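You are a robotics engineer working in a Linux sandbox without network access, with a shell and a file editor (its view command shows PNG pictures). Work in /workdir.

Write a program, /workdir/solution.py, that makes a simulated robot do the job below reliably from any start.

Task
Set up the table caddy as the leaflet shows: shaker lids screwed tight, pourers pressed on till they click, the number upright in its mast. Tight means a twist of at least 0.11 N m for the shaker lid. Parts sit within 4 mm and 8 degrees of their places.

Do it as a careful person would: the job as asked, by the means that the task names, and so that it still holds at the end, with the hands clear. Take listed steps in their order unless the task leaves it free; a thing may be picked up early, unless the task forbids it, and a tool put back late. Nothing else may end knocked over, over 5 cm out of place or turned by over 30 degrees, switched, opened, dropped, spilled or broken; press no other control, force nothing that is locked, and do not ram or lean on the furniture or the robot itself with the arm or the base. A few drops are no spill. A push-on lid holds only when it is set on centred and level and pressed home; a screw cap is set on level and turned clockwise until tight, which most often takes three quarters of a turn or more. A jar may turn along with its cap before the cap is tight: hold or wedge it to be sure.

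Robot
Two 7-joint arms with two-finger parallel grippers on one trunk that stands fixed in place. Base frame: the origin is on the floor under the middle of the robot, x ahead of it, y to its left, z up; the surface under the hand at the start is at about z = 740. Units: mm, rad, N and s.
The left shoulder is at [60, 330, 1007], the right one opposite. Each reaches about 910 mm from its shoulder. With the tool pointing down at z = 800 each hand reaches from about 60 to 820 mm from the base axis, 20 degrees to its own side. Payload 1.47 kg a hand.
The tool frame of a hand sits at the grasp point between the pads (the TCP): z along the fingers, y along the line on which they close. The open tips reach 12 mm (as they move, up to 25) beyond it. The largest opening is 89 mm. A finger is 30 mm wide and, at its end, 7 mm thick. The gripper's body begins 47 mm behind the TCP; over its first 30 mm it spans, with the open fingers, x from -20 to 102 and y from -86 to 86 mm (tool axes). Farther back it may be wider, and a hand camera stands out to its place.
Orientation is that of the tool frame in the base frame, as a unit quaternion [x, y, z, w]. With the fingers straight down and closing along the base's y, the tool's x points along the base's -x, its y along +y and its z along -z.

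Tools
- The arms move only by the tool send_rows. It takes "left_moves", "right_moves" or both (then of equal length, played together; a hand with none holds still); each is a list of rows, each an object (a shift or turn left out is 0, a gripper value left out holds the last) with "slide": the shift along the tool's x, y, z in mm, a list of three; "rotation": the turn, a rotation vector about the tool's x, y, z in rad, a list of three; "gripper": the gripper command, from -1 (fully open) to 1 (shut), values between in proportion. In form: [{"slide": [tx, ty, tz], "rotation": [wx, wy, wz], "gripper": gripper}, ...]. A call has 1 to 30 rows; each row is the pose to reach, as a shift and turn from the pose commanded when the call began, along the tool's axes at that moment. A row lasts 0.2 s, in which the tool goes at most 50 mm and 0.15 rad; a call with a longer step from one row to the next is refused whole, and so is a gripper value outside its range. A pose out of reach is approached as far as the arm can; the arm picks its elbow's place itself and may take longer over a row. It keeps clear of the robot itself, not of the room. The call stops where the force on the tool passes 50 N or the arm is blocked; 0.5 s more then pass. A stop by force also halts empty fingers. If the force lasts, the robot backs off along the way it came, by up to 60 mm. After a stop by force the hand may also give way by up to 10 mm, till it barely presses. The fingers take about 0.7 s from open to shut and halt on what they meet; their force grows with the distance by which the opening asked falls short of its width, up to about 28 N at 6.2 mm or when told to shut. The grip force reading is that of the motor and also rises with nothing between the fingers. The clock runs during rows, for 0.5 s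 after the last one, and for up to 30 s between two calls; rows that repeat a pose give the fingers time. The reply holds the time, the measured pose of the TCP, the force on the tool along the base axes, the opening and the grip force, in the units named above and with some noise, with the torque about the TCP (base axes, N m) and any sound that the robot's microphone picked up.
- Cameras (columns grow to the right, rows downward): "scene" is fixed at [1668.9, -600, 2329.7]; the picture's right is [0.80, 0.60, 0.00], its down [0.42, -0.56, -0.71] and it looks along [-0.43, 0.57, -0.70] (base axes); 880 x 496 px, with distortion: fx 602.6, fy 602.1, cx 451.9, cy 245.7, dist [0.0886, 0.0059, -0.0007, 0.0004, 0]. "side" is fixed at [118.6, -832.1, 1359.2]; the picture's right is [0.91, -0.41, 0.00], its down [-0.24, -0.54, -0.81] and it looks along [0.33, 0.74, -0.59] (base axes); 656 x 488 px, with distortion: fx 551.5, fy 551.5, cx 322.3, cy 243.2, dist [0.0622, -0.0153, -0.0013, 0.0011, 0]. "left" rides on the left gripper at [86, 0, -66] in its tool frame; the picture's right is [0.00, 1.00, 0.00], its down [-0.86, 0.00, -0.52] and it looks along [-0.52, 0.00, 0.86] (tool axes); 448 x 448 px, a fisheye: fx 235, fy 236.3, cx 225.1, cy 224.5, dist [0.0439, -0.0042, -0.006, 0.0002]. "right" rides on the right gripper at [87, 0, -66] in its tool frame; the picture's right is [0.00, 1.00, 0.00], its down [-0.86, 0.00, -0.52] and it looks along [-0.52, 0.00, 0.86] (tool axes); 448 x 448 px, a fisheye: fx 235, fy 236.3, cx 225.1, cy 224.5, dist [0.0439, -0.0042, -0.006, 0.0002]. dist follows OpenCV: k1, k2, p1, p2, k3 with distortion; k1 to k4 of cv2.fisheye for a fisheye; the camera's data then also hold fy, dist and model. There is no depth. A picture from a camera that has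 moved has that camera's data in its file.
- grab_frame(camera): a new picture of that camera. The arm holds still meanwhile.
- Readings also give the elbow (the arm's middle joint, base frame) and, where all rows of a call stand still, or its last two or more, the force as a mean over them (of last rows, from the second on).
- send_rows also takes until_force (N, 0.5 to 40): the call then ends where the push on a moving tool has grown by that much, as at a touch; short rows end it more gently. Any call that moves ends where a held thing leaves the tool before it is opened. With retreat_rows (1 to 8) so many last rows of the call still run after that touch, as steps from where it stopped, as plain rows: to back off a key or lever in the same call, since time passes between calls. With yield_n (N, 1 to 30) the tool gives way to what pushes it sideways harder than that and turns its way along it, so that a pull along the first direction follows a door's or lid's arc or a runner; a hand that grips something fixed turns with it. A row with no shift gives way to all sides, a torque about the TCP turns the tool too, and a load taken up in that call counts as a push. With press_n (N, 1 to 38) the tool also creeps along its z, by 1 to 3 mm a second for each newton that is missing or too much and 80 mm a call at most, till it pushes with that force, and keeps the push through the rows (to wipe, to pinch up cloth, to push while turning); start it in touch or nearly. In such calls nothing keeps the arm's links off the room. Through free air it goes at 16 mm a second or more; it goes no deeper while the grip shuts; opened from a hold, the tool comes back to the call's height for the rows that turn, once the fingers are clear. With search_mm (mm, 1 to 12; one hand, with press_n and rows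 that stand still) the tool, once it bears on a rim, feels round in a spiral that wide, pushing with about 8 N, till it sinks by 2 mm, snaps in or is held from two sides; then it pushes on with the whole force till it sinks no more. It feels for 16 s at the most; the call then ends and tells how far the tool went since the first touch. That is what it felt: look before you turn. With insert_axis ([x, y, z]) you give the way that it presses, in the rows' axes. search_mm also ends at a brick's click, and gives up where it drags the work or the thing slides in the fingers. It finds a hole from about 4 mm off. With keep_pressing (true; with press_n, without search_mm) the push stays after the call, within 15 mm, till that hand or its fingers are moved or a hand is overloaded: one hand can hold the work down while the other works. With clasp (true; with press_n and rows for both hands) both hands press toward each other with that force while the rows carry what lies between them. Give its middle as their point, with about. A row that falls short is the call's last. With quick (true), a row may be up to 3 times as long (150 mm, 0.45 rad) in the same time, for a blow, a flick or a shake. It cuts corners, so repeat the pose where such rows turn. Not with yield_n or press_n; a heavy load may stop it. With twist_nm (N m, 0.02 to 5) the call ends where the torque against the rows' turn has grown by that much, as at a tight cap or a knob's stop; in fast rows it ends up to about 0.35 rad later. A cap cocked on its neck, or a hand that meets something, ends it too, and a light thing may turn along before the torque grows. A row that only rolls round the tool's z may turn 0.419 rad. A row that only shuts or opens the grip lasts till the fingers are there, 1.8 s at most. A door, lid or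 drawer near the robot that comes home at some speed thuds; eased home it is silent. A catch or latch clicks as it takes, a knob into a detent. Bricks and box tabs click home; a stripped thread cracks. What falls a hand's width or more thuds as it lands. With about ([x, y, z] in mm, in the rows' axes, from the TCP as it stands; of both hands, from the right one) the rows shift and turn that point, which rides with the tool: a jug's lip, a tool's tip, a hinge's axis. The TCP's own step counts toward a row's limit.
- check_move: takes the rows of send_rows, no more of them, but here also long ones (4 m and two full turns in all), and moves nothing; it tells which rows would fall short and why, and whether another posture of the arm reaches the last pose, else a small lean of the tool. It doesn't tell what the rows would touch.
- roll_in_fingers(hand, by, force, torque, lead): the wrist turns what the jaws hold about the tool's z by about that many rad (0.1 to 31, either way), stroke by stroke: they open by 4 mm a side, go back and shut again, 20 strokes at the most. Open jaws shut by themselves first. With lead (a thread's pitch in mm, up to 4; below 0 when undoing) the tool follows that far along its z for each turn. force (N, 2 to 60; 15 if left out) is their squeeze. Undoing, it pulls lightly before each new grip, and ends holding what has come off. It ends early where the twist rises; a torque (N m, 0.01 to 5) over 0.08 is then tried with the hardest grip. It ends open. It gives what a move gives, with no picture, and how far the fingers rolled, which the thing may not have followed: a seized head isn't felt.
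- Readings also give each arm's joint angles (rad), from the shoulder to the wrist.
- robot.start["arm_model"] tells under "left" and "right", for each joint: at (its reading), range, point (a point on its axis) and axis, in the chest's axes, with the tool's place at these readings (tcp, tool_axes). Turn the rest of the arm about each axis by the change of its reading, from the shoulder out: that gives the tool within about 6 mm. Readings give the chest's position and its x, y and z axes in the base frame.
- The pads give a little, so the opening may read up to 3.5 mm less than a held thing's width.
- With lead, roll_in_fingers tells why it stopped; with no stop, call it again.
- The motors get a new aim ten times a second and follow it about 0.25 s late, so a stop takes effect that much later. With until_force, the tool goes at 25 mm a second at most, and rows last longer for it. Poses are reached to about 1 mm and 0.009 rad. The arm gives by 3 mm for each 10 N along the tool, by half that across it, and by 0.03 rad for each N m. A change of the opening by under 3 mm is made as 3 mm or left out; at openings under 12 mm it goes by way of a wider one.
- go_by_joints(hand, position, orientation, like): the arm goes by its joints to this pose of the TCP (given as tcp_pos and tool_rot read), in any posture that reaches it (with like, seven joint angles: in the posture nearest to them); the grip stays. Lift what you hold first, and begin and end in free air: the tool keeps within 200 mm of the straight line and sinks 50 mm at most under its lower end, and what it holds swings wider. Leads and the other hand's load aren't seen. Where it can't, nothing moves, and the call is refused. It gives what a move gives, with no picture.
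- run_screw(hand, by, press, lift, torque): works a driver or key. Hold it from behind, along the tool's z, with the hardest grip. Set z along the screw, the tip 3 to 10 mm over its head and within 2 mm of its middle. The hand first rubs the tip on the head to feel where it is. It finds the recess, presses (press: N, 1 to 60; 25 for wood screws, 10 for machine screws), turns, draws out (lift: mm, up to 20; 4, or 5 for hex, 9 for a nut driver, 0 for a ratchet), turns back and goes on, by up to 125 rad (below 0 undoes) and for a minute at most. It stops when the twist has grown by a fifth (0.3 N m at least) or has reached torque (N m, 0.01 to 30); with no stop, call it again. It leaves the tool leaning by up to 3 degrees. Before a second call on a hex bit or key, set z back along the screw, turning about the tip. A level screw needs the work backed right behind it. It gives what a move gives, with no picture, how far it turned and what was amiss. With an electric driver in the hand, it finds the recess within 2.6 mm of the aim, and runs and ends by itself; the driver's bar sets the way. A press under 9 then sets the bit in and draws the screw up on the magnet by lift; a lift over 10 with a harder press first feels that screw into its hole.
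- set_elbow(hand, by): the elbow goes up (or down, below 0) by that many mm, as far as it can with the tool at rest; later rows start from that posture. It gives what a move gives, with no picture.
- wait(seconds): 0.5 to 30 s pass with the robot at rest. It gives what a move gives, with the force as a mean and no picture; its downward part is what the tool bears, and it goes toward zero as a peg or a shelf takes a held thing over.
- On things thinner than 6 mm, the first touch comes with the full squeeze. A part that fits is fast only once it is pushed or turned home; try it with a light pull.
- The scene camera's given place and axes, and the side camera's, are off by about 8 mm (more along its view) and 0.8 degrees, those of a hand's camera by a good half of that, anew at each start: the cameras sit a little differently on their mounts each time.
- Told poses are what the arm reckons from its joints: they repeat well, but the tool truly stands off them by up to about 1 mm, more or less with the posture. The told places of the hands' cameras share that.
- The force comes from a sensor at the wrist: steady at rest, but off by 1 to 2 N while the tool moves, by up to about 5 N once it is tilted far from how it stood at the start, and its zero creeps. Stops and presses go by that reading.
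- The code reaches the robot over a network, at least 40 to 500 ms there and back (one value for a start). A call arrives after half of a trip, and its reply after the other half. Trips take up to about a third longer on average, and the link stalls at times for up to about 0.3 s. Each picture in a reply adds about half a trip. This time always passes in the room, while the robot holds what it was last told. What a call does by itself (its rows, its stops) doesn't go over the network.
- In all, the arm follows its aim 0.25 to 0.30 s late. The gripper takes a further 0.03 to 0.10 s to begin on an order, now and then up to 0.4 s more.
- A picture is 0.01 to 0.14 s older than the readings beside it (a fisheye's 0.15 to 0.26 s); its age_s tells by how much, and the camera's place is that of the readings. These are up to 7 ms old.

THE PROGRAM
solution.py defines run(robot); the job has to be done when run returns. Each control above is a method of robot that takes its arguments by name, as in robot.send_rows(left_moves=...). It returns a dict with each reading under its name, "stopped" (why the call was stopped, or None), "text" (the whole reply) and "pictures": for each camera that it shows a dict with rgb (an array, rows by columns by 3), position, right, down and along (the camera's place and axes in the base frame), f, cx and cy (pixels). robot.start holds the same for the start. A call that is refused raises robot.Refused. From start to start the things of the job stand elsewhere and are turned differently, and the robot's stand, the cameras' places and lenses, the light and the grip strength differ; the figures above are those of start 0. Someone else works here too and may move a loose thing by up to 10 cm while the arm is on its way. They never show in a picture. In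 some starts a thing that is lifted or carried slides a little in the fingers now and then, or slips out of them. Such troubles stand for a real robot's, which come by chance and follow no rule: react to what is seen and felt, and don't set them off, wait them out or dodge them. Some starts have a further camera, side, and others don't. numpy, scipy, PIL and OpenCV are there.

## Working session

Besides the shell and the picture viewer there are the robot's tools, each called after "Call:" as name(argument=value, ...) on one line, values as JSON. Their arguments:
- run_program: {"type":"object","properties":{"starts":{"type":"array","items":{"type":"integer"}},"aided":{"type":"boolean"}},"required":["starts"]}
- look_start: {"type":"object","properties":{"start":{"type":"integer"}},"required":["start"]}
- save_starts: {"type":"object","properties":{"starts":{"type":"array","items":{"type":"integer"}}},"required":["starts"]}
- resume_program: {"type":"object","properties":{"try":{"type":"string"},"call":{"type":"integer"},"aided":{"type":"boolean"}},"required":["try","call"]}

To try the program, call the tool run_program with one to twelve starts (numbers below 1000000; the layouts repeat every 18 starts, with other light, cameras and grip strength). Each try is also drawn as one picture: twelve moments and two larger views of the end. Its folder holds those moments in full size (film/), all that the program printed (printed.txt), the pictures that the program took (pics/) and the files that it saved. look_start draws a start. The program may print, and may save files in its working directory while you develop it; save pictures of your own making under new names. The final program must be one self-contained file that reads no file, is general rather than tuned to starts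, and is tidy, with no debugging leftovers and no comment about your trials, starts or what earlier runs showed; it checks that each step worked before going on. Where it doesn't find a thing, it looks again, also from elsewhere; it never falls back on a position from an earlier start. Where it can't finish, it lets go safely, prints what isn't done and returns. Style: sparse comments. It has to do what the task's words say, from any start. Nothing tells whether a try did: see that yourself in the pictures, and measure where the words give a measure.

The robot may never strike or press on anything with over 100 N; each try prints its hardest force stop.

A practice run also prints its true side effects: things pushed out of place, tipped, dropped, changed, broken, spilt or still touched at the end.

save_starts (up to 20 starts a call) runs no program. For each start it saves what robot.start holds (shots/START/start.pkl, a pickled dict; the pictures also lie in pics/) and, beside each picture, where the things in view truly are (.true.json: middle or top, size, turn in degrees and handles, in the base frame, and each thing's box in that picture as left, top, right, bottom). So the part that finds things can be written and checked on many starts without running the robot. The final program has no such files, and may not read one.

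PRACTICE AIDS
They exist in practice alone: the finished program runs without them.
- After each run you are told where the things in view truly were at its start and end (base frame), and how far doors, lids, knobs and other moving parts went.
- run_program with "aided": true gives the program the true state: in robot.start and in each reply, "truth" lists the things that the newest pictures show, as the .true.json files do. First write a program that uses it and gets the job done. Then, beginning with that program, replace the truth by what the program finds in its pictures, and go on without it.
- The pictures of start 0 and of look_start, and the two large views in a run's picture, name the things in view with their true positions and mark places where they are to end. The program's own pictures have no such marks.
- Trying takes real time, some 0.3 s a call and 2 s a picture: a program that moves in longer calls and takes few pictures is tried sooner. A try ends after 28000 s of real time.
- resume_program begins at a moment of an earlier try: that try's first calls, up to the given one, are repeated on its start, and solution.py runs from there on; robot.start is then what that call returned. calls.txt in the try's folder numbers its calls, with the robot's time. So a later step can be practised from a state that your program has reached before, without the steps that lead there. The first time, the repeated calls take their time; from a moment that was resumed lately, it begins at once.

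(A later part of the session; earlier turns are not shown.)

View /workdir/runs/051_start201/film.png

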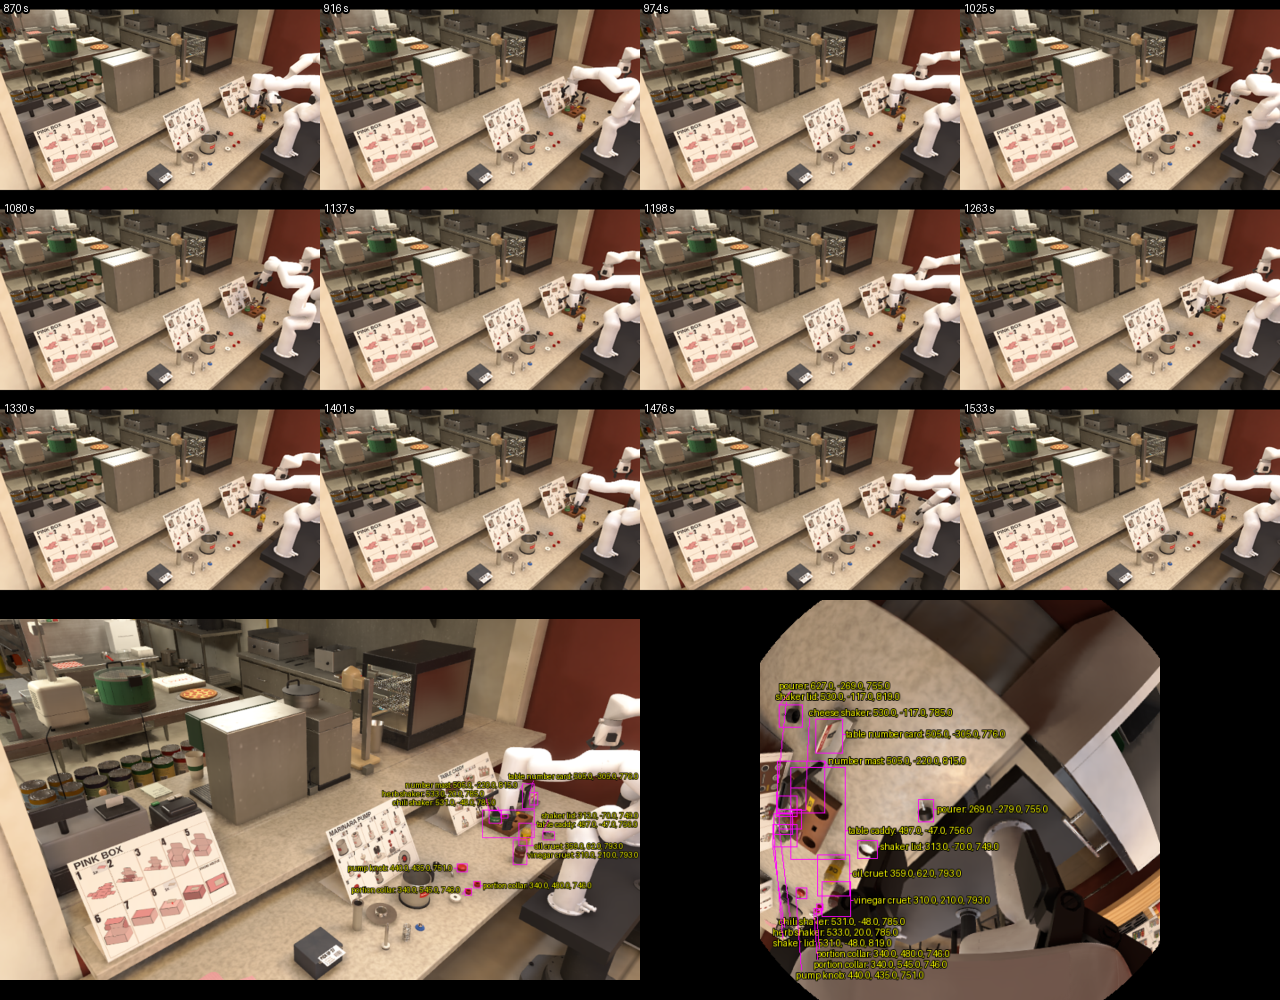

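```bash
cd /workdir; ./n.sh 051_start201 363 413; cat dev/f.py; grep -n "RESTS\|^SOLIDS" -A6 src/30_models.py | head -70
```

```text
--- /workdir/runs/051_start201
[363 1430s] look 68
[363 1430s] fit 134 lid v 54 (4, 4, 4, 0, 0, 4) score 0.73 seen 4.00 d [-1.2 0.7 0.9] 
[363 1430s] fit 135 herbs v 47 (4, 4, 0, 0, 0, 0) score 0.43 seen 3.97 d [ 1. -0.2 0. ] 
[363 1430s] fit 136 cheese v 53 (4, 4, 0, 0, 0, 0) score 0.46 seen 4.00 d [-1.1 -0.1 0. ] 
[363 1430s] fit 137 vinegar v 48 (4, 4, 0, 0, 0, 0) score 0.32 seen 4.00 d [ 1.7 -1.5 0. ] 
[363 1430s] fit 138 oil v 53 (4, 4, 0, 0, 0, 0) score 0.23 seen 4.00 d [4.3 3.2 0. ] 
[363 1430s] fit 139 mast v 55 (4, 4, 0, 0, 0, 4) score 0.54 seen 3.65 d [0.2 0.2 0. ] 
[363 1430s] fit 140 mast v 55 (4, 4, 0, 0, 0, 4) score 0.38 seen 3.55 d [-0.1 -4.3 0. ] 
[363 1430s] fit 141 mast v 55 (4, 4, 0, 0, 0, 4) score 0.40 seen 3.69 d [0.3 4.3 0. ] 
[363 1430s] fit 142 mast v 55 (4, 4, 0, 0, 0, 4) score 0.22 seen 3.68 d [-4.2 0.3 0. ] 
[363 1430s] fit 143 mast v 55 (4, 4, 0, 0, 0, 4) score 0.25 seen 3.61 d [-5.4 -3.6 0. ] 
[363 1430s] fit 144 mast v 55 (4, 4, 0, 0, 0, 4) score 0.29 seen 3.69 d [-5.5 3.5 0. ] 
[363 1430s] fit 145 mast v 55 (4, 4, 0, 0, 0, 4) score 0.25 seen 3.67 d [4.2 0.6 0. ] 
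[363 1430s] fit 146 mast v 55 (4, 4, 0, 0, 0, 4) score 0.23 seen 3.60 d [ 5.3 -3.6 0. ] 
[363 1430s] fit 147 mast v 55 (4, 4, 0, 0, 0, 4) score 0.24 seen 3.73 d [ 3.5 -0. 0. ] 
[363 1430s] fit 148 mast v 55 (4, 4, 0, 0, 0, 4) score 0.16 seen 3.71 d [2.1 2.5 0. ] 
[363 1430s] fit 149 card v 47 (4, 4, 0, 0, 0, 4) score 0.54 seen 2.41 d [1. 0.4 0. ] 
[363 1430s] fit 150 card v 47 (4, 4, 0, 0, 0, 4) score 0.37 seen 2.23 d [ 1.1 -1.1 0. ] 
[363 1430s] fit 151 card v 47 (4, 4, 0, 0, 0, 4) score 0.46 seen 2.39 d [0.9 5.5 0. ] 
[363 1430s] fit 152 card v 47 (4, 4, 0, 0, 0, 4) score 0.29 seen 2.35 d [-4.7 0. 0. ] 
[363 1430s] fit 153 card v 58 (4, 4, 0, 0, 0, 4) score 0.22 seen 2.26 d [ 3.8 -0.4 0. ] 
[363 1430s] fit 154 card v 47 (4, 4, 0, 0, 0, 4) score 0.19 seen 2.24 d [ 3.6 -4.8 0. ] 
[363 1430s] fit 155 card v 47 (4, 4, 0, 0, 0, 4) score 0.42 seen 2.74 d [5.3 1.4 0. ] 
[363 1430s] fit 156 card v 47 (4, 4, 0, 0, 0, 4) score 0.38 seen 2.59 d [5.7 0.2 0. ] 
[363 1430s] fit 157 card v 47 (4, 4, 0, 0, 0, 4) score 0.37 seen 2.51 d [5.3 5.3 0. ] 
[363 1430s] fit 158 lid v 53 (4, 4, 4, 0, 0, 4) score 0.76 seen 4.00 d [ 0.2 -1. -0.2] 
[363 1430s] fit 159 lid v 47 (4, 4, 4, 0, 0, 4) score -0.03 seen 3.46 d [ 2.3 4.3 -5.2] 
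[363 1430s] fit 160 pourer v 54 (4, 4, 0, 0, 0, 0) score 0.32 seen 3.84 d [3. 0.2 0. ] 
[363 1430s] stock [] caddy(497,-48) shelf(1028,10) cabinet(-2,-910) leaflet(593,18) holder(505,-265) herbs*(533,19) chili*(532,-49) lid*(532,-49) cheese*(530,-116) oil(359,62) mast*(505,-220) card*(50
[363 1430s] == screw_lid herbs
[363 1430s] == restage lid 
[363 1430s] == restage lid 
[364 1461s] > l 3 [258.9 206.5 920.3] -150.1 14.9 F [0.2, 0.2, 0.7] Tz 0.01 w 88.5 j 0.5 -0.7 -0.1 2.7 0.2 1.2 -2.3 
[365 1462s] > l 0 {'off': 0.7} [268.9 251.9 946.8] -113.1 12.3 F [0.0, 0.1, 0.6] Tz 0.01 w 88.5 j 0.2 -0.9 -0.1 2.8 0.2 1.3 -1.8 
[366 1463s] > l 0 {'off': 0.5} [278.6 296.8 972.3] -75.6 9.7 F [-0.1, 0.2, 0.3] Tz 0.01 w 88.5 j -0.0 -1.0 -0.0 2.8 0.2 1.3 -1.4 
[367 1465s] > l 0 {'off': 0.5} [287.8 341.9 998.5] -39.0 6.6 F [-0.4, 0.2, 0.1] Tz 0.01 w 88.5 j -0.1 -1.0 0.0 2.7 0.1 1.4 -0.8 
[368 1466s] > l 0 {'off': 0.6} [ 294.9 378.3 1018.4] -9.2 4.5 F [-0.3, 0.4, 0.1] Tz 0.01 w 88.5 j -0.2 -0.9 -0.0 2.6 0.0 1.4 -0.4 
[369 1467s] > l 0 {'off': 0.3} [ 302.5 414. 1039.3] 20.5 2.0 F [-0.3, 0.3, 0.2] Tz 0.02 w 88.5 j -0.3 -0.8 -0.0 2.5 -0.0 1.4 0.0 
[370 1468s] > l 0 {'off': 0.7} [ 310. 449.4 1050.3] 50.3 0.2 F [0.0, 0.3, 0.3] Tz 0.01 w 88.5 j -0.5 -0.7 0.0 2.4 0.0 1.4 0.4 
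[370 1468s] TAKE lid right cost 2.2 yaw -20 lean 55 set 140
[371 1470s] > r 1 {'g': np.float64(-0.48)} [ 309.9 -450. 1049.8] -50.1 -0.1 F [-0.1, 0.0, 0.0] Tz -0.01 w 65.5 j -0.5 -0.7 0.0 2.4 0.0 1.4 0.4 
[372 1471s] > r 0 {'off': 0.6} [ 295.5 -335.2 1014.2] -47.5 0.2 F [-0.1, 0.2, 0.0] Tz 0.01 w 65.5 j -0.0 -0.9 0.0 2.6 0.0 1.4 0.8 
[373 1473s] > r 0 {'off': 0.4} [ 282.4 -221.2 954.8] -35.3 0.1 F [0.0, -0.4, 0.0] Tz 0.0 w 65.5 j 0.4 -0.8 0.0 2.7 0.0 1.2 1.1 
[374 1474s] > r 0 {'off': 0.7} [ 268. -106. 895.4] -22.8 0.2 F [0.0, -0.2, 0.1] Tz 0.01 w 65.5 j 0.8 -0.5 0.0 2.7 0.0 0.9 1.2 
[375 1476s] > r 0 {'off': 0.8} [259.6 -37.3 847.7] -20.1 27.6 F [0.0, -0.4, 0.3] Tz 0.03 w 65.5 j 0.7 -0.2 0.5 2.6 -0.6 0.7 2.0 
[376 1478s] > r 0 {'off': 0.6} [254.1 8.3 830.2] -20.1 54.8 F [-0.4, -0.4, 0.4] Tz 0.07 w 65.5 j 2.4 0.4 -0.9 2.4 -0.8 1.0 2.4 
[377 1480s] > r 6 {'until_force': 12} [253.7 7.3 812.5] -20.1 54.8 F [-0.5, -0.3, 0.6] Tz 0.06 w 65.5 j 2.4 0.4 -0.9 2.4 -0.8 0.9 2.5 
[378 1480s] look 69
[378 1480s] fit 161 lid v 69 (12, 12, 0, 0, 0, 0) score 0.54 seen 1.00 d [0.6 4.3 0. ] 
[378 1480s] fit 162 lid v 69 (2.5, 2.5, 2.5, 0, 0, 0.0) score 0.54 seen 1.00 d [ 2.2 3.1 -4.2] 
[378 1480s] fit 163 lid v 69 (2.5, 2.5, 2.5, 0, 0, 0.0) score 0.54 seen 1.00 d [0.6 4.1 1.6] 
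[379 1482s] > r 3 [250.2 8.9 799.7] -20.0 54.8 F [-0.1, -0.2, 0.5] Tz 0.05 w 65.5 j 2.3 0.5 -0.9 2.4 -0.8 0.9 2.5 
[380 1484s] > r 9 {'until_force': 8} [250. 9.1 767.5] -20.0 54.8 F [-0.2, -0.2, 0.6] Tz 0.04 w 65.5 j 2.3 0.6 -0.8 2.4 -0.7 0.8 2.5 
[381 1484s] look 70
[381 1484s] fit 164 lid v 70 (5, 5, 0, 0, 0, 0) score 0.40 seen 1.00 d [0. 0.1 0. ] 
[381 1484s] fit 165 lid v 70 (2.5, 2.5, 2.5, 0, 0, 0.0) score 0.50 seen 1.00 d [-0.1 -0.6 2.1] 
[381 1484s] fit 166 lid v 70 (2.5, 2.5, 2.5, 0, 0, 0.0) score 0.50 seen 1.00 d [-0.1 -0.6 2.1] 
[382 1486s] > r 1 {'g': 1} [249.8 8.7 767.4] -20.2 55.2 F [-0.2, -0.2, 0.5] Tz 0.04 w 46.4 j 2.3 0.6 -0.8 2.4 -0.7 0.8 2.5 
[383 1487s] > r 5 [250. 9. 795.] -20.2 55.2 F [-0.3, -0.3, 0.2] Tz 0.05 w 46.4 j 2.3 0.5 -0.8 2.4 -0.8 0.9 2.5 
[383 1487s] == put_down right 
[384 1489s] > r 3 [250.1 8.9 807.6] -20.0 55.2 F [-0.4, -0.3, 0.2] Tz 0.05 w 46.4 j 2.4 0.4 -0.9 2.4 -0.8 0.9 2.5 
[385 1491s] > r 0 {'off': 0.7} [253.4 2.3 820.6] -19.9 20.8 F [-0.2, -0.4, 0.2] Tz 0.01 w 46.4 j 1.3 -0.0 -0.1 2.5 -0.6 0.7 2.0 
[386 1492s] > r 0 {'off': 0.5} [257. -3.2 821.9] -6.0 -0.0 F [-0.3, 0.1, -0.7] Tz -0.02 w 46.4 j 1.2 -0.0 -0.2 2.6 -0.0 0.6 1.1 
[387 1494s] > r 0 {'off': 0.6} [260. -9.9 835.9] 30.9 -0.0 F [0.2, 0.3, 0.0] Tz 0.0 w 46.4 j 1.0 -0.1 0.0 2.6 0.0 0.7 0.5 
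[388 1496s] > r 0 {'off': 0.2} [263.7 -16.5 835.6] 67.0 -0.2 F [-0.2, 0.0, -0.2] Tz 0.0 w 46.4 j 1.0 -0.1 -0.0 2.6 0.0 0.7 -0.2 
[389 1497s] > r 0 {'off': 0.7} [266.6 -23.8 816.6] 103.6 0.1 F [-0.2, -0.1, -0.3] Tz 0.01 w 46.4 j 1.0 -0.1 -0.0 2.6 0.0 0.6 -0.8 
[390 1499s] > r 0 {'off': 0.5} [270.8 -30. 816.3] 139.7 0.3 F [0.0, 0.0, -0.1] Tz 0.01 w 46.4 j 1.0 -0.1 -0.1 2.6 0.0 0.6 -1.5 
[391 1500s] > r 0 {'off': 0.9} [275.1 -39.3 816.1] 139.9 -35.0 F [-0.2, 0.0, 0.2] Tz 0.0 w 46.4 j 1.3 0.1 -0.1 2.5 -0.7 1.0 -0.7 
[392 1502s] > r 5 {'until_force': 12} [276.2 -39.7 805.2] 139.9 -34.9 F [0.2, -0.1, 0.3] Tz 0.0 w 46.4 j 1.3 0.1 -0.1 2.5 -0.7 0.9 -0.7 
[393 1505s] > r 16 {'until_force': 3} [276. -39.3 776.1] 139.9 -34.9 F [0.1, 0.4, 0.8] Tz -0.03 w 46.4 j 1.3 0.2 -0.1 2.5 -0.8 0.9 -0.6 FORCE
[394 1506s] > r 3 [275.8 -39.4 776.1] 140.0 -35.1 F [1.8, 1.0, 3.2] Tz 0.02 w 46.4 j 1.3 0.2 -0.1 2.5 -0.8 0.9 -0.6 
[395 1508s] > r 1 {'g': -0.36} [275.4 -39.7 774.7] 140.0 -34.6 F [0.2, -0.1, 0.4] Tz 0.01 w 60.5 j 1.3 0.2 -0.1 2.5 -0.8 0.8 -0.6 
[396 1509s] > r 6 [274.9 -40. 819.3] 140.1 -34.4 F [0.1, -0.1, 0.4] Tz 0.0 w 60.5 j 1.3 0.1 -0.1 2.5 -0.7 1.0 -0.7 
[396 1509s] == restage lid 
[396 1509s] TAKE lid right cost 1.7 yaw 140 lean 48 set 140
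[397 1512s] > r 1 {'g': np.float64(-0.48)} [274.9 -40. 819.4] 140.1 -34.4 F [0.1, -0.1, 0.6] Tz -0.01 w 65.5 j 1.3 0.1 -0.1 2.5 -0.7 1.0 -0.7 
[398 1513s] > r 3 [274.5 -40.7 843.7] 140.1 -34.4 F [0.1, 0.0, 0.6] Tz 0.0 w 65.5 j 1.3 0.0 -0.1 2.5 -0.7 1.0 -0.8 
[399 1514s] > r 0 {'off': 0.6} [284.8 -48.4 843.5] 140.2 -6.8 F [0.0, -0.1, -0.1] Tz 0.01 w 65.5 j 0.9 -0.1 0.1 2.6 -0.2 0.7 -1.4 
[400 1516s] > r 0 {'off': 0.9} [295.3 -55.8 842.2] 139.8 20.6 F [-0.1, -0.1, -0.5] Tz 0.0 w 65.5 j 0.9 -0.1 -0.2 2.6 0.5 0.8 -2.1 
[401 1518s] > r 0 {'off': 0.5} [304.8 -63.2 842.7] 139.7 47.8 F [-0.1, -0.4, -1.2] Tz -0.05 w 65.5 j -0.0 0.2 0.5 2.4 0.7 1.2 -2.5 
[402 1520s] > r 7 {'until_force': 12} [304.7 -63.1 818.8] 139.7 47.9 F [0.0, 0.1, -1.1] Tz 0.01 w 65.5 j -0.0 0.2 0.5 2.4 0.7 1.1 -2.5 
[403 1520s] look 71
[403 1520s] fit 167 lid v 71 (12, 12, 0, 0, 0, 12) score 0.10 seen 1.00 d [ 5.4 10.8 0. ] err [-12.3 23.5 14.5] tilt 90.0/180
[403 1520s] fit 168 lid v 71 (2.5, 2.5, 2.5, 0, 0, 2.0) score 0.14 seen 1.00 d [3.1 0.8 2.5] err [-20.4 17.4 17. ] tilt 90.0/180
[403 1520s] fit 169 lid v 71 (2.5, 2.5, 2.5, 0, 0, 2.0) score 0.10 seen 1.00 d [ 8. 9.1 -0. ] err [-11.5 20.5 14.5] tilt 90.0/180
[403 1520s] TROUBLE Lost the lid is not where it was
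[403 1520s] == clear
[404 1522s] > r 6 [304.4 -63.2 864. ] 139.7 47.9 F [-0.1, -0.1, -1.3] Tz -0.02 w 65.5 j -0.0 0.1 0.5 2.4 0.7 1.2 -2.5 
[405 1523s] > r 3 [303.9 -63.1 874.6] 139.7 47.9 F [-0.3, -0.2, -1.1] Tz -0.05 w 65.5 j -0.1 0.1 0.5 2.4 0.7 1.2 -2.5 
[406 1524s] > r 0 {'off': 0.8} [ 304.9 -118.8 900.6] 139.6 13.7 F [-0.2, -0.4, -0.3] Tz -0.02 w 65.5 j 0.7 -0.4 -0.2 2.6 0.2 1.0 -2.0 
[407 1526s] > r 0 {'off': 0.8} [ 305.3 -167.8 922.5] 117.7 -0.1 F [-0.3, 0.1, 0.1] Tz 0.0 w 65.5 j 0.6 -0.6 -0.0 2.7 -0.0 1.0 -1.5 
[408 1527s] > r 0 {'off': 0.8} [ 306.1 -211.8 943.5] 81.2 -0.2 F [-0.1, 0.1, 0.0] Tz 0.0 w 65.5 j 0.5 -0.7 -0.0 2.7 -0.0 1.1 -0.9 
[409 1528s] > r 0 {'off': 0.1} [ 307.2 -256.7 965.6] 44.5 -0.1 F [-0.3, -0.3, 0.3] Tz 0.01 w 65.5 j 0.3 -0.8 0.0 2.7 0.0 1.2 -0.5 
[410 1530s] > r 0 {'off': 0.7} [ 307.9 -301.7 987.5] 8.4 0.2 F [0.1, -0.2, -0.3] Tz 0.01 w 65.5 j 0.1 -0.8 0.0 2.6 0.0 1.3 -0.0 
[411 1531s] > r 0 {'off': 0.4} [ 308.6 -337.3 1004.1] -20.7 0.0 F [-0.4, 0.2, 0.0] Tz 0.01 w 65.5 j -0.0 -0.8 0.0 2.6 0.0 1.4 0.3 
[412 1532s] > r 0 {'off': 0.6} [ 308.8 -372.5 1032. ] -50.2 0.1 F [-0.2, -0.1, -0.1] Tz 0.01 w 65.5 j -0.2 -0.8 0.0 2.5 0.0 1.4 0.7 
[413 1533s] > r 0 {'off': 0.4} [ 309.8 -450.3 1050.2] -50.1 0.0 F [-0.2, -0.3, -0.3] Tz 0.0 w 65.5 j -0.5 -0.7 0.0 2.4 0.0 1.4 0.4 
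[413 1533s] end real 663
from h import *
def rdir(r): return sorted(glob.glob(f'/workdir/runs/{r}*'))[0]
def _all(f):
    f=open(f,'rb'); L=[]
    while f.peek(1): L+=pickle.load(f)
    return L
def load_run(r):
    d=rdir(r); L=sum((_all(f) for f in sorted(glob.glob(d+'/log*.pkl'))),[]); F=pickle.load(open(d+'/fits.pkl','rb')); return L,F
def rview(L,i):
    e=L[i]; v=mkview(e,{e['cam']:e['mount']}); v.white=e['white']; v.index=i; return v
def scene_of(f):
    sc=Scene(); sc.things=[Thing(*t) for t in f['things']]; t=Thing(f['name'],f['kind'],*f['start']); sc.things.append(t); return sc,t
def showfit(L,f,size=200,zoom=2,raw=False,pos=None,fr=None):
    v=rview(L,f['view']); pos=f['position'] if pos is None else pos; fr=f['frame'] if fr is None else fr
    e=placed(shape_of(f["kind"],Thing("",f["kind"],pos,fr).pitch)((v.eye-pos)@fr),pos,fr); sc,t=scene_of(f); ok=~sc.hidden(t)(e[:,0],v)&v.colours(e[:,0])[1]
    return crop(v,e[:,0].mean(0),size,zoom,[] if raw else [(e[ok,0],(255,0,255)),(e[~ok,0],(0,160,255))])
if __name__=='__main__':
    r,size,zoom,cols,*idx=sys.argv[1:]; L,F=load_run(r); ims=[]
    for i in idx:
        raw=i.endswith('r'); k=int(i.rstrip('r')); ims.append(label(showfit(L,F[k],int(size),int(zoom),raw),f"{k} {F[k]['name']} {F[k]['score']:.2f}"))
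    mont(ims,int(cols))
125:        return np.r_[foot, TABLE + RESTS[kind][pitch]], frame
126-    return pose
127-
128-
129-def leaflet_shape(eye):
130-    return oblong(420, 300.7, step=8)[..., [0, 2, 1]] + [(0, 0, 150.3), (0, 0, 0)]
131-
--
141:SOLIDS = {'caddy': [(105, 70, 0, 0, 32)], 'shaker': [(24, 24, 24, 0, 57), (21, 21, 21, 57, 74)],
142-          'cruet': [(21, 21, 21, 0, 85), (13, 13, 13, 85, 107)], 'lid': [(23.5, 23.5, 23.5, 0, 18)],
143-          'pourer': [(15, 15, 15, 0, 19), (3, 3, 3, 19, 42)], 'mast': [(10, 6, 0, 0, 123), (34, 6, 0, 123, 141)],
144-          'card': [(30, 1.5, 0, 0, 62)], 'holder': [(80, 25, 0, 0, 22)], 'leaflet': [(210, 40, 0, -50, 301)],
145-          'shelf': [(300, 900, 0, 85, 135), (220, 900, 0, 135, 700)], 'cabinet': [(225, 350, 0, -50, 190)],
146-          'hand': [(90, 90, 90, -20, 300)]}
147-WIDTHS = {'shaker': 48, 'cruet': 41.5, 'lid': 46.7, 'pourer': 29.8, 'mast': 12, 'card': 3}
--
150:RESTS = {'shaker': {0: 0, 90: 24}, 'cruet': {0: 0, 90: 21}, 'lid': {0: 0, 90: 23.5, 180: 18.3},
151-         'pourer': {0: 0, 90: 15, 115: 20.2}, 'mast': {0: 0, 90: 6}, 'card': {0: 0, 90: 1.5}}
152-
153-
154-def shape_of(kind, pitch):
155-    if pitch and kind in JARS:
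156-        return lambda eye: lying_jar_shape(eye, kind)
--
172:        return max(RESTS.get(self.kind, [0]), key=lambda pitch: -abs(np.cos(pitch * DEG) - self.frame[2, 2]))
173-
174-    @property
175-    def seated(self):
176-        return bool(self.base) and self.base.kind != 'holder'
177-
178-    @property
```

```bash
cd /workdir; grep -l "restage lid" runs/*/notes.txt; for f in $(grep -l "restage lid" runs/*/notes.txt); do echo "## $f"; grep -E "restage lid|TAKE lid|TROUBLE|DROP|put_down" $f | cut -c1-110 | head -24; done; echo; grep -h "slipped out" runs/0[345]*/notes.txt | sed 's/.*Trouble//' | sort | uniq -c
```

```text
runs/035_start36/notes.txt
runs/035_start38/notes.txt
runs/035_start42/notes.txt
runs/035_start43/notes.txt
runs/035_start46/notes.txt
runs/035_start47/notes.txt
runs/036_start101/notes.txt
runs/036_start103/notes.txt
runs/038_start119/notes.txt
runs/038_start121/notes.txt
runs/040_start137/notes.txt
runs/040_start139/notes.txt
runs/040_start144/notes.txt
runs/043_start173/notes.txt
runs/048_start191/notes.txt
runs/048_start193/notes.txt
runs/049_start201/notes.txt
runs/051_start201/notes.txt
## runs/035_start36/notes.txt
[134 238s] TAKE lid right cost 1.6 yaw 0 lean -8 set 20
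[199 387s] TAKE lid right cost 2.0 yaw -30 lean -16 set 20
[270 546s] TAKE lid left cost 2.8 yaw -40 lean 8 set 30
[284 574s] TROUBLE Trouble the lid slipped out of the hand
[339 659s] == restage lid 
[339 659s] == restage lid 
[342 691s] TAKE lid left cost 5.1 yaw 10 lean 48 set -20
[353 714s] == put_down left  
[361 731s] == restage lid 
[365 739s] TAKE lid right cost 1.3 yaw 340 lean 62 set -20
[372 755s] TROUBLE Lost the lid is not where it was
[431 851s] == restage lid 
[431 851s] == restage lid 
[432 851s] TAKE lid right cost 1.2 yaw -20 lean 55 set -20
[442 901s] == put_down right  
[450 918s] == restage lid 
[451 918s] TAKE lid right cost 1.2 yaw 340 lean 55 set -20
[462 939s] == put_down right  
[471 956s] TAKE lid right cost 0.6 yaw 20 lean 0 set 20
[606 1237s] TROUBLE Lost the caddy is not where it was
[617 1259s] TROUBLE Lost the caddy is not where it was
[628 1280s] TROUBLE Lost the caddy is not where it was
[639 1300s] TROUBLE Lost the caddy is not where it was
[650 1322s] TROUBLE Lost the caddy is not where it was
## runs/035_start38/notes.txt
[131 253s] TAKE lid right cost 0.3 yaw 30 lean 0 set 30
[146 286s] TROUBLE Trouble the lid slipped out of the hand
[203 389s] TAKE lid right cost 0.7 yaw 30 lean -8 set 30
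[285 607s] TAKE lid right cost 1.7 yaw 30 lean -8 set 30
[353 767s] == restage lid 
[353 767s] == restage lid 
[354 767s] TAKE lid right cost 2.5 yaw 120 lean 62 set 100
[365 796s] == put_down right  
[373 814s] == restage lid 
[374 814s] TAKE lid right cost 1.1 yaw 101 lean 48 set 100
[386 839s] == put_down right  
[395 857s] TAKE lid right cost 1.7 yaw 40 lean 0 set 30
[528 1162s] == put_down right  
[596 1310s] == put_down left  
[600 1317s] TROUBLE Trouble the pourer slipped out of the hand
[601 1319s] TROUBLE Trouble the left hand has no way there
[602 1322s] TROUBLE Trouble the left hand has no way there
[603 1324s] TROUBLE Trouble the left hand has no way there
[604 1326s] TROUBLE Trouble the left hand has no way there
[605 1328s] TROUBLE Trouble the left hand has no way there
## runs/035_start42/notes.txt
[71 100s] DROP cheese [507.7  20.4 856.4  -1.6  -0. ]
[74 105s] TROUBLE Trouble dropped
[161 267s] TROUBLE Lost the chili is not where it was
[237 406s] DROP chili [435.1  22.3 910.9  -1.6  -0. ]
[240 413s] TROUBLE Trouble dropped
[311 553s] == put_down left  
[365 613s] == put_down left  
[389 659s] == put_down right  
[460 773s] TAKE lid left cost 0.6 yaw -120 lean 0 set -60
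[473 793s] DROP lid [493.  -94.7 842.7  -1.9   0. ]
[476 797s] TROUBLE Trouble dropped
[533 876s] TAKE lid right cost 0.8 yaw 90 lean 0 set 120
[594 1030s] TAKE lid right cost 1.9 yaw 20 lean -8 set 120
[672 1200s] == restage lid 
[672 1200s] == restage lid 
[673 1200s] TAKE lid right cost 2.0 yaw -50 lean 62 set 100
[685 1228s] == put_down right  
[694 1250s] == restage lid 
[695 1250s] TAKE lid right cost 1.5 yaw 100 lean 48 set 90
[706 1269s] == put_down right  
[715 1285s] TAKE lid right cost 1.5 yaw 0 lean -8 set 120
[847 1538s] DROP pourer [ 539.7 -192.3  835.     0.4    0.4]
[850 1544s] TROUBLE Trouble dropped
[1002 1848s] TROUBLE Trouble the pourer does not sit in its place
## runs/035_start43/notes.txt
[134 244s] TAKE lid right cost 0.8 yaw 20 lean 0 set 0
[146 268s] DROP lid [ 611.7 -137.3  841.7    0.3    0. ]
[149 273s] TROUBLE Trouble dropped
[206 370s] TAKE lid right cost 0.9 yaw 10 lean 8 set 10
[265 548s] TAKE lid right cost 4.8 yaw 20 lean 24 set 0
[278 574s] DROP lid [ 715.7 -146.5  935.6    0.2    0.4]
[281 580s] TROUBLE Trouble dropped
[337 672s] == restage lid 
[337 672s] == restage lid 
[338 672s] TAKE lid right cost 5.9 yaw -50 lean 55 set -60
[348 724s] == put_down right  
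[356 741s] == restage lid 
[357 741s] TAKE lid right cost 3.8 yaw 300 lean 55 set 50
[369 766s] == put_down right  
[378 785s] TAKE lid right cost 1.0 yaw 20 lean 0 set 0
[453 944s] == restage lid 
[453 944s] == restage lid 
[458 956s] TAKE lid left cost 5.7 yaw 10 lean 62 set -20
[470 985s] == put_down left  
[478 1003s] == restage lid 
[482 1011s] TAKE lid right cost 2.6 yaw 340 lean 55 set 170
[493 1035s] == put_down right  
[498 1048s] TROUBLE Trouble the lid slipped out of the hand
[559 1183s] TAKE lid left cost 1.0 yaw 0 lean -8 set 0
## runs/035_start46/notes.txt
[88 152s] TROUBLE Lost the chili is not where it was
[197 389s] TAKE lid right cost 0.5 yaw 70 lean 0 set 50
[209 414s] DROP lid [ 575.  -211.5  848.9    1.1   -0. ]
[212 419s] TROUBLE Trouble dropped
[269 520s] TAKE lid right cost 0.8 yaw 50 lean 0 set 50
[338 708s] TAKE lid right cost 1.3 yaw 30 lean -8 set 50
[351 732s] DROP lid [ 473.7 -248.2  839.5    0.6   -0.1]
[354 737s] TROUBLE Trouble dropped
[412 833s] TAKE lid right cost 1.4 yaw 40 lean -8 set 50
[484 1022s] == restage lid 
[484 1022s] == restage lid 
[487 1032s] == restage lid 
[487 1032s] == restage lid 
[487 1032s] == restage lid 
[487 1032s] == restage lid 
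[487 1032s] TROUBLE Trouble no grasp takes the lid to its place
[539 1125s] == restage lid 
[539 1125s] == restage lid 
[541 1160s] == restage lid 
[541 1160s] == restage lid 
[541 1160s] == restage lid 
[541 1160s] == restage lid 
[541 1160s] TROUBLE Trouble no grasp takes the lid to its place
[595 1278s] == restage lid 
## runs/035_start47/notes.txt
[70 103s] DROP cheese [689.8 107.2 850.4   0.4   0.4]
[73 108s] TROUBLE Trouble dropped
[148 263s] TROUBLE Lost the caddy is not where it was
[160 284s] TROUBLE Lost the caddy is not where it was
[172 307s] TROUBLE Lost the caddy is not where it was
[188 343s] TROUBLE Lost the caddy is not where it was
[194 355s] TROUBLE Lost the caddy is not where it was
[265 506s] TROUBLE Trouble the herbs cannot be set down as it is held
[364 698s] == restage lid 
[369 708s] TAKE lid right cost 0.9 yaw -30 lean 8 set -30
[379 727s] == put_down right  
[388 742s] TAKE lid right cost 7.6 yaw -50 lean 16 set -20
[518 979s] TAKE lid right cost 2.9 yaw 100 lean 8 set 110
[598 1151s] TAKE lid right cost 6.4 yaw 20 lean 24 set 100
[699 1364s] DROP oil [478.  -42.5 878.5   0.2   0.1]
[702 1370s] TROUBLE Trouble dropped
[759 1461s] TROUBLE Trouble not found: oil
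[813 1576s] TROUBLE Trouble not found: oil
[868 1688s] TROUBLE Trouble not found: oil
[923 1798s] TROUBLE Trouble not found: oil
## runs/036_start101/notes.txt
[73 134s] TROUBLE Lost the caddy is not where it was
[81 143s] TROUBLE Trouble the cheese cannot be set down as it is held
[162 288s] TROUBLE Lost the caddy is not where it was
[170 297s] TROUBLE Trouble the cheese cannot be set down as it is held
[316 558s] TAKE lid right cost 5.1 yaw 100 lean 0 set 110
[383 695s] TAKE lid right cost 5.4 yaw -50 lean 16 set 100
[399 722s] TROUBLE Trouble the lid slipped out of the hand
[457 796s] == restage lid 
[458 796s] TAKE lid right cost 3.5 yaw 20 lean 24 set 100
[468 843s] == put_down right  
[478 864s] TAKE lid right cost 5.2 yaw 100 lean 16 set 100
[554 1003s] == restage lid 
[554 1003s] == restage lid 
[555 1003s] TAKE lid right cost 1.8 yaw -80 lean 48 set -100
[567 1028s] == put_down right  
[575 1042s] == restage lid 
[576 1042s] TAKE lid right cost 2.6 yaw 260 lean 48 set -90
[582 1055s] TROUBLE Lost the lid is not where it was
[639 1127s] == restage lid 
[639 1127s] == restage lid 
[640 1127s] TAKE lid right cost 3.3 yaw -90 lean 48 set 260
[650 1172s] == put_down right  
[658 1187s] == restage lid 
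[659 1187s] TAKE lid right cost 2.6 yaw 260 lean 48 set -90
## runs/036_start103/notes.txt
[150 230s] TAKE lid right cost 4.1 yaw 90 lean 16 set 80
[226 388s] TAKE lid left cost 2.4 yaw -50 lean 8 set -50
[298 521s] == restage lid 
[302 529s] TAKE lid right cost 2.2 yaw -30 lean 24 set -40
[313 547s] == put_down right  
[326 573s] TAKE lid left cost 1.2 yaw -40 lean 0 set -50
[453 790s] == put_down right  
[477 822s] == put_down right  
[501 850s] == put_down right  
[524 876s] == put_down right  
[544 906s] TROUBLE Trouble no grasp takes the pourer to its place
[612 1010s] == put_down right  
[682 1129s] == put_down right  
[697 1150s] TROUBLE Lost the pourer is not where it was
[765 1255s] == put_down right  
[781 1280s] TROUBLE Lost the pourer is not where it was
[851 1387s] == put_down right  
[867 1412s] TROUBLE Lost the pourer is not where it was
[937 1519s] == put_down right  
[1044 1747s] TROUBLE Trouble the mast does not go in
[1082 1868s] TROUBLE Trouble the mast does not go in
[1119 1983s] TROUBLE Trouble the mast does not go in
[1157 2105s] TROUBLE Trouble the mast does not go in
[1194 2222s] TROUBLE Trouble the mast does not go in
## runs/038_start119/notes.txt
[156 244s] == restage lid 
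[162 255s] TAKE lid right cost 5.9 yaw 50 lean 32 set 60
[174 276s] == put_down right  
[188 302s] TAKE lid left cost 10.7 yaw 50 lean 32 set -10
[273 461s] TAKE lid right cost 5.5 yaw 100 lean 16 set 100
[353 597s] == restage lid 
[354 597s] TAKE lid right cost 1.2 yaw -40 lean 8 set -110
[367 619s] == put_down right  
[372 626s] TROUBLE Trouble the lid slipped out of the hand
[441 708s] == restage lid 
[442 708s] TAKE lid right cost 0.4 yaw 60 lean -8 set 60
[455 757s] == put_down right  
[464 769s] TAKE lid right cost 9.0 yaw 90 lean 24 set 90
[585 982s] TROUBLE Trouble the lid does not get tight
[624 988s] TROUBLE Trouble the right hand has no way there
[662 993s] TROUBLE Trouble the right hand has no way there
[700 998s] TROUBLE Trouble the right hand has no way there
[738 1004s] TROUBLE Trouble the right hand has no way there
[776 1010s] TROUBLE Trouble the right hand has no way there
[814 1017s] TROUBLE Trouble the right hand has no way there
[851 1021s] TROUBLE Trouble the right hand has no way there
## runs/038_start121/notes.txt
[171 276s] TAKE lid right cost 4.1 yaw 90 lean 16 set 80
[241 439s] TAKE lid left cost 2.7 yaw -50 lean 8 set -50
[315 598s] == restage lid 
[321 609s] TAKE lid right cost 2.4 yaw -30 lean 24 set -80
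[332 628s] == put_down right  
[344 650s] TAKE lid left cost 1.7 yaw -60 lean 0 set -60
[474 894s] == put_down right  
[502 939s] == put_down right  
[525 970s] == put_down right  
[552 1011s] == put_down right  
[634 1151s] == put_down right  
[770 1379s] TROUBLE Trouble the right hand has no way there
[855 1501s] TROUBLE Lost the card is not where it was
[930 1611s] TROUBLE Trouble the right hand has no way there
[1008 1730s] TROUBLE Trouble the right hand has no way there
[1092 1849s] TROUBLE Lost the card is not where it was
[1168 1961s] TROUBLE Trouble the right hand has no way there
[1247 2079s] TROUBLE Trouble the right hand has no way there
[1331 2195s] TROUBLE Lost the card is not where it was
## runs/040_start137/notes.txt
[152 246s] == restage lid 
[152 246s] == restage lid 
[152 246s] == restage lid 
[168 286s] TROUBLE Trouble no grasp takes the lid to its place
[235 375s] == restage lid 
[235 375s] == restage lid 
[235 375s] == restage lid 
[246 428s] TROUBLE Trouble no grasp takes the lid to its place
[315 514s] == restage lid 
[315 514s] == restage lid 
[315 514s] == restage lid 
[324 564s] TROUBLE Trouble no grasp takes the lid to its place
[391 647s] == restage lid 
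[391 647s] == restage lid 
[391 647s] == restage lid 
[403 702s] TROUBLE Trouble no grasp takes the lid to its place
[469 785s] == restage lid 
[469 785s] == restage lid 
[469 785s] == restage lid 
[479 833s] TROUBLE Trouble no grasp takes the lid to its place
[548 918s] == restage lid 
[548 918s] == restage lid 
[548 918s] == restage lid 
[557 968s] TROUBLE Trouble no grasp takes the lid to its place
## runs/040_start139/notes.txt
[153 242s] TAKE lid left cost 2.3 yaw -40 lean 8 set -40
[225 376s] == restage lid 
[231 387s] TAKE lid right cost 2.4 yaw -30 lean 24 set -80
[244 407s] == put_down right  
[257 430s] TAKE lid left cost 2.4 yaw -60 lean 0 set -60
[326 555s] == restage lid 
[331 564s] TAKE lid right cost 0.4 yaw -30 lean -8 set -30
[342 582s] == put_down right  
[354 602s] TAKE lid left cost 1.6 yaw -50 lean 0 set -50
[492 835s] == put_down right  
[576 960s] == put_down right  
## runs/040_start144/notes.txt
[154 283s] TAKE lid right cost 1.6 yaw 0 lean -8 set 20
[169 314s] TROUBLE Trouble the lid slipped out of the hand
[237 446s] TAKE lid right cost 1.9 yaw -20 lean -8 set 20
[303 583s] TAKE lid left cost 3.0 yaw -40 lean 8 set 20
[377 732s] == restage lid 
[377 732s] == restage lid 
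[382 745s] TAKE lid right cost 5.2 yaw -10 lean -35 set 280
[394 770s] == put_down right  
[404 792s] == restage lid 
[404 792s] TAKE lid right cost 1.3 yaw 100 lean 48 set 80
[416 813s] TROUBLE Lost the lid is not where it was
[484 912s] == restage lid 
[484 912s] == restage lid 
[484 912s] TAKE lid right cost 1.9 yaw 80 lean 62 set 100
[500 969s] == put_down right  
[509 986s] == restage lid 
[509 986s] TAKE lid right cost 1.3 yaw 100 lean 48 set 80
[521 1007s] == put_down right  
[531 1026s] TAKE lid right cost 1.5 yaw 40 lean -16 set 20
[714 1368s] == put_down right  
## runs/043_start173/notes.txt
[157 269s] TAKE lid right cost 4.1 yaw 100 lean 8 set 90
[244 442s] TAKE lid right cost 5.6 yaw -20 lean 8 set 100
[342 619s] == restage lid 
[342 619s] TAKE lid right cost 3.6 yaw 20 lean 24 set 40
[354 639s] == put_down right  
[361 652s] TAKE lid right cost 6.6 yaw 40 lean 24 set 90
[565 1003s] == put_down right  
## runs/048_start191/notes.txt
[158 267s] TAKE lid right cost 4.1 yaw 100 lean 8 set 90
[240 429s] TAKE lid right cost 5.6 yaw -20 lean 8 set 100
[333 604s] == restage lid 
[333 604s] TAKE lid right cost 3.7 yaw 20 lean 24 set 40
[344 623s] == put_down right  
[351 636s] TAKE lid right cost 6.5 yaw 40 lean 24 set 90
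[559 987s] == put_down right  
## runs/048_start193/notes.txt
[153 240s] TAKE lid left cost 2.4 yaw -40 lean 8 set -40
[223 373s] == restage lid 
[229 383s] TAKE lid right cost 2.4 yaw -30 lean 24 set -80
[242 403s] == put_down right  
[255 426s] TAKE lid left cost 2.5 yaw -50 lean 8 set -50
[328 556s] == restage lid 
[333 564s] TAKE lid right cost 0.4 yaw -30 lean -8 set -30
[344 583s] == put_down right  
[356 601s] TAKE lid left cost 1.7 yaw -50 lean 0 set -50
[372 624s] TROUBLE Trouble the lid slipped out of the hand
[438 727s] TAKE lid left cost 1.8 yaw -50 lean 8 set -50
[582 968s] == put_down right  
[588 978s] TROUBLE Trouble the pourer slipped out of the hand
[712 1153s] == put_down right  
## runs/049_start201/notes.txt
[67 88s] TROUBLE Trouble not found: lid
[131 190s] TROUBLE Trouble not found: lid
[195 285s] TROUBLE Trouble not found: lid
[342 530s] TAKE lid left cost 2.1 yaw -20 lean 16 set -60
[422 685s] TAKE lid right cost 3.2 yaw -10 lean -8 set 120
[496 820s] == restage lid 
[496 820s] == restage lid 
[496 820s] TAKE lid right cost 2.3 yaw 130 lean 48 set 500
[508 840s] == put_down right  
[517 856s] == restage lid 
[517 856s] TAKE lid right cost 1.6 yaw 140 lean 48 set 140
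[524 868s] TROUBLE Lost the lid is not where it was
[594 950s] == restage lid 
[594 950s] == restage lid 
[594 950s] TAKE lid right cost 2.3 yaw -20 lean 55 set 140
[606 993s] == put_down right  
[619 1015s] == restage lid 
[619 1015s] TAKE lid right cost 1.6 yaw 140 lean 48 set 140
[626 1025s] TROUBLE Lost the lid is not where it was
[697 1110s] == restage lid 
[697 1110s] == restage lid 
[697 1110s] TAKE lid right cost 1.7 yaw 130 lean 48 set 140
[714 1157s] == put_down right  
[723 1173s] == restage lid 
## runs/051_start201/notes.txt
[122 1036s] TROUBLE Trouble not found: cheese, lid
[241 1232s] TROUBLE Trouble not found: cheese, lid
[363 1430s] == restage lid 
[363 1430s] == restage lid 
[370 1468s] TAKE lid right cost 2.2 yaw -20 lean 55 set 140
[383 1487s] == put_down right  
[396 1509s] == restage lid 
[396 1509s] TAKE lid right cost 1.7 yaw 140 lean 48 set 140
[403 1520s] TROUBLE Lost the lid is not where it was

      1  the cheese slipped out of the hand
      2  the herbs slipped out of the hand
     12  the lid slipped out of the hand
      2  the mast slipped out of the hand
      9  the pourer slipped out of the hand
      1 ('the lid slipped out of the hand')
```

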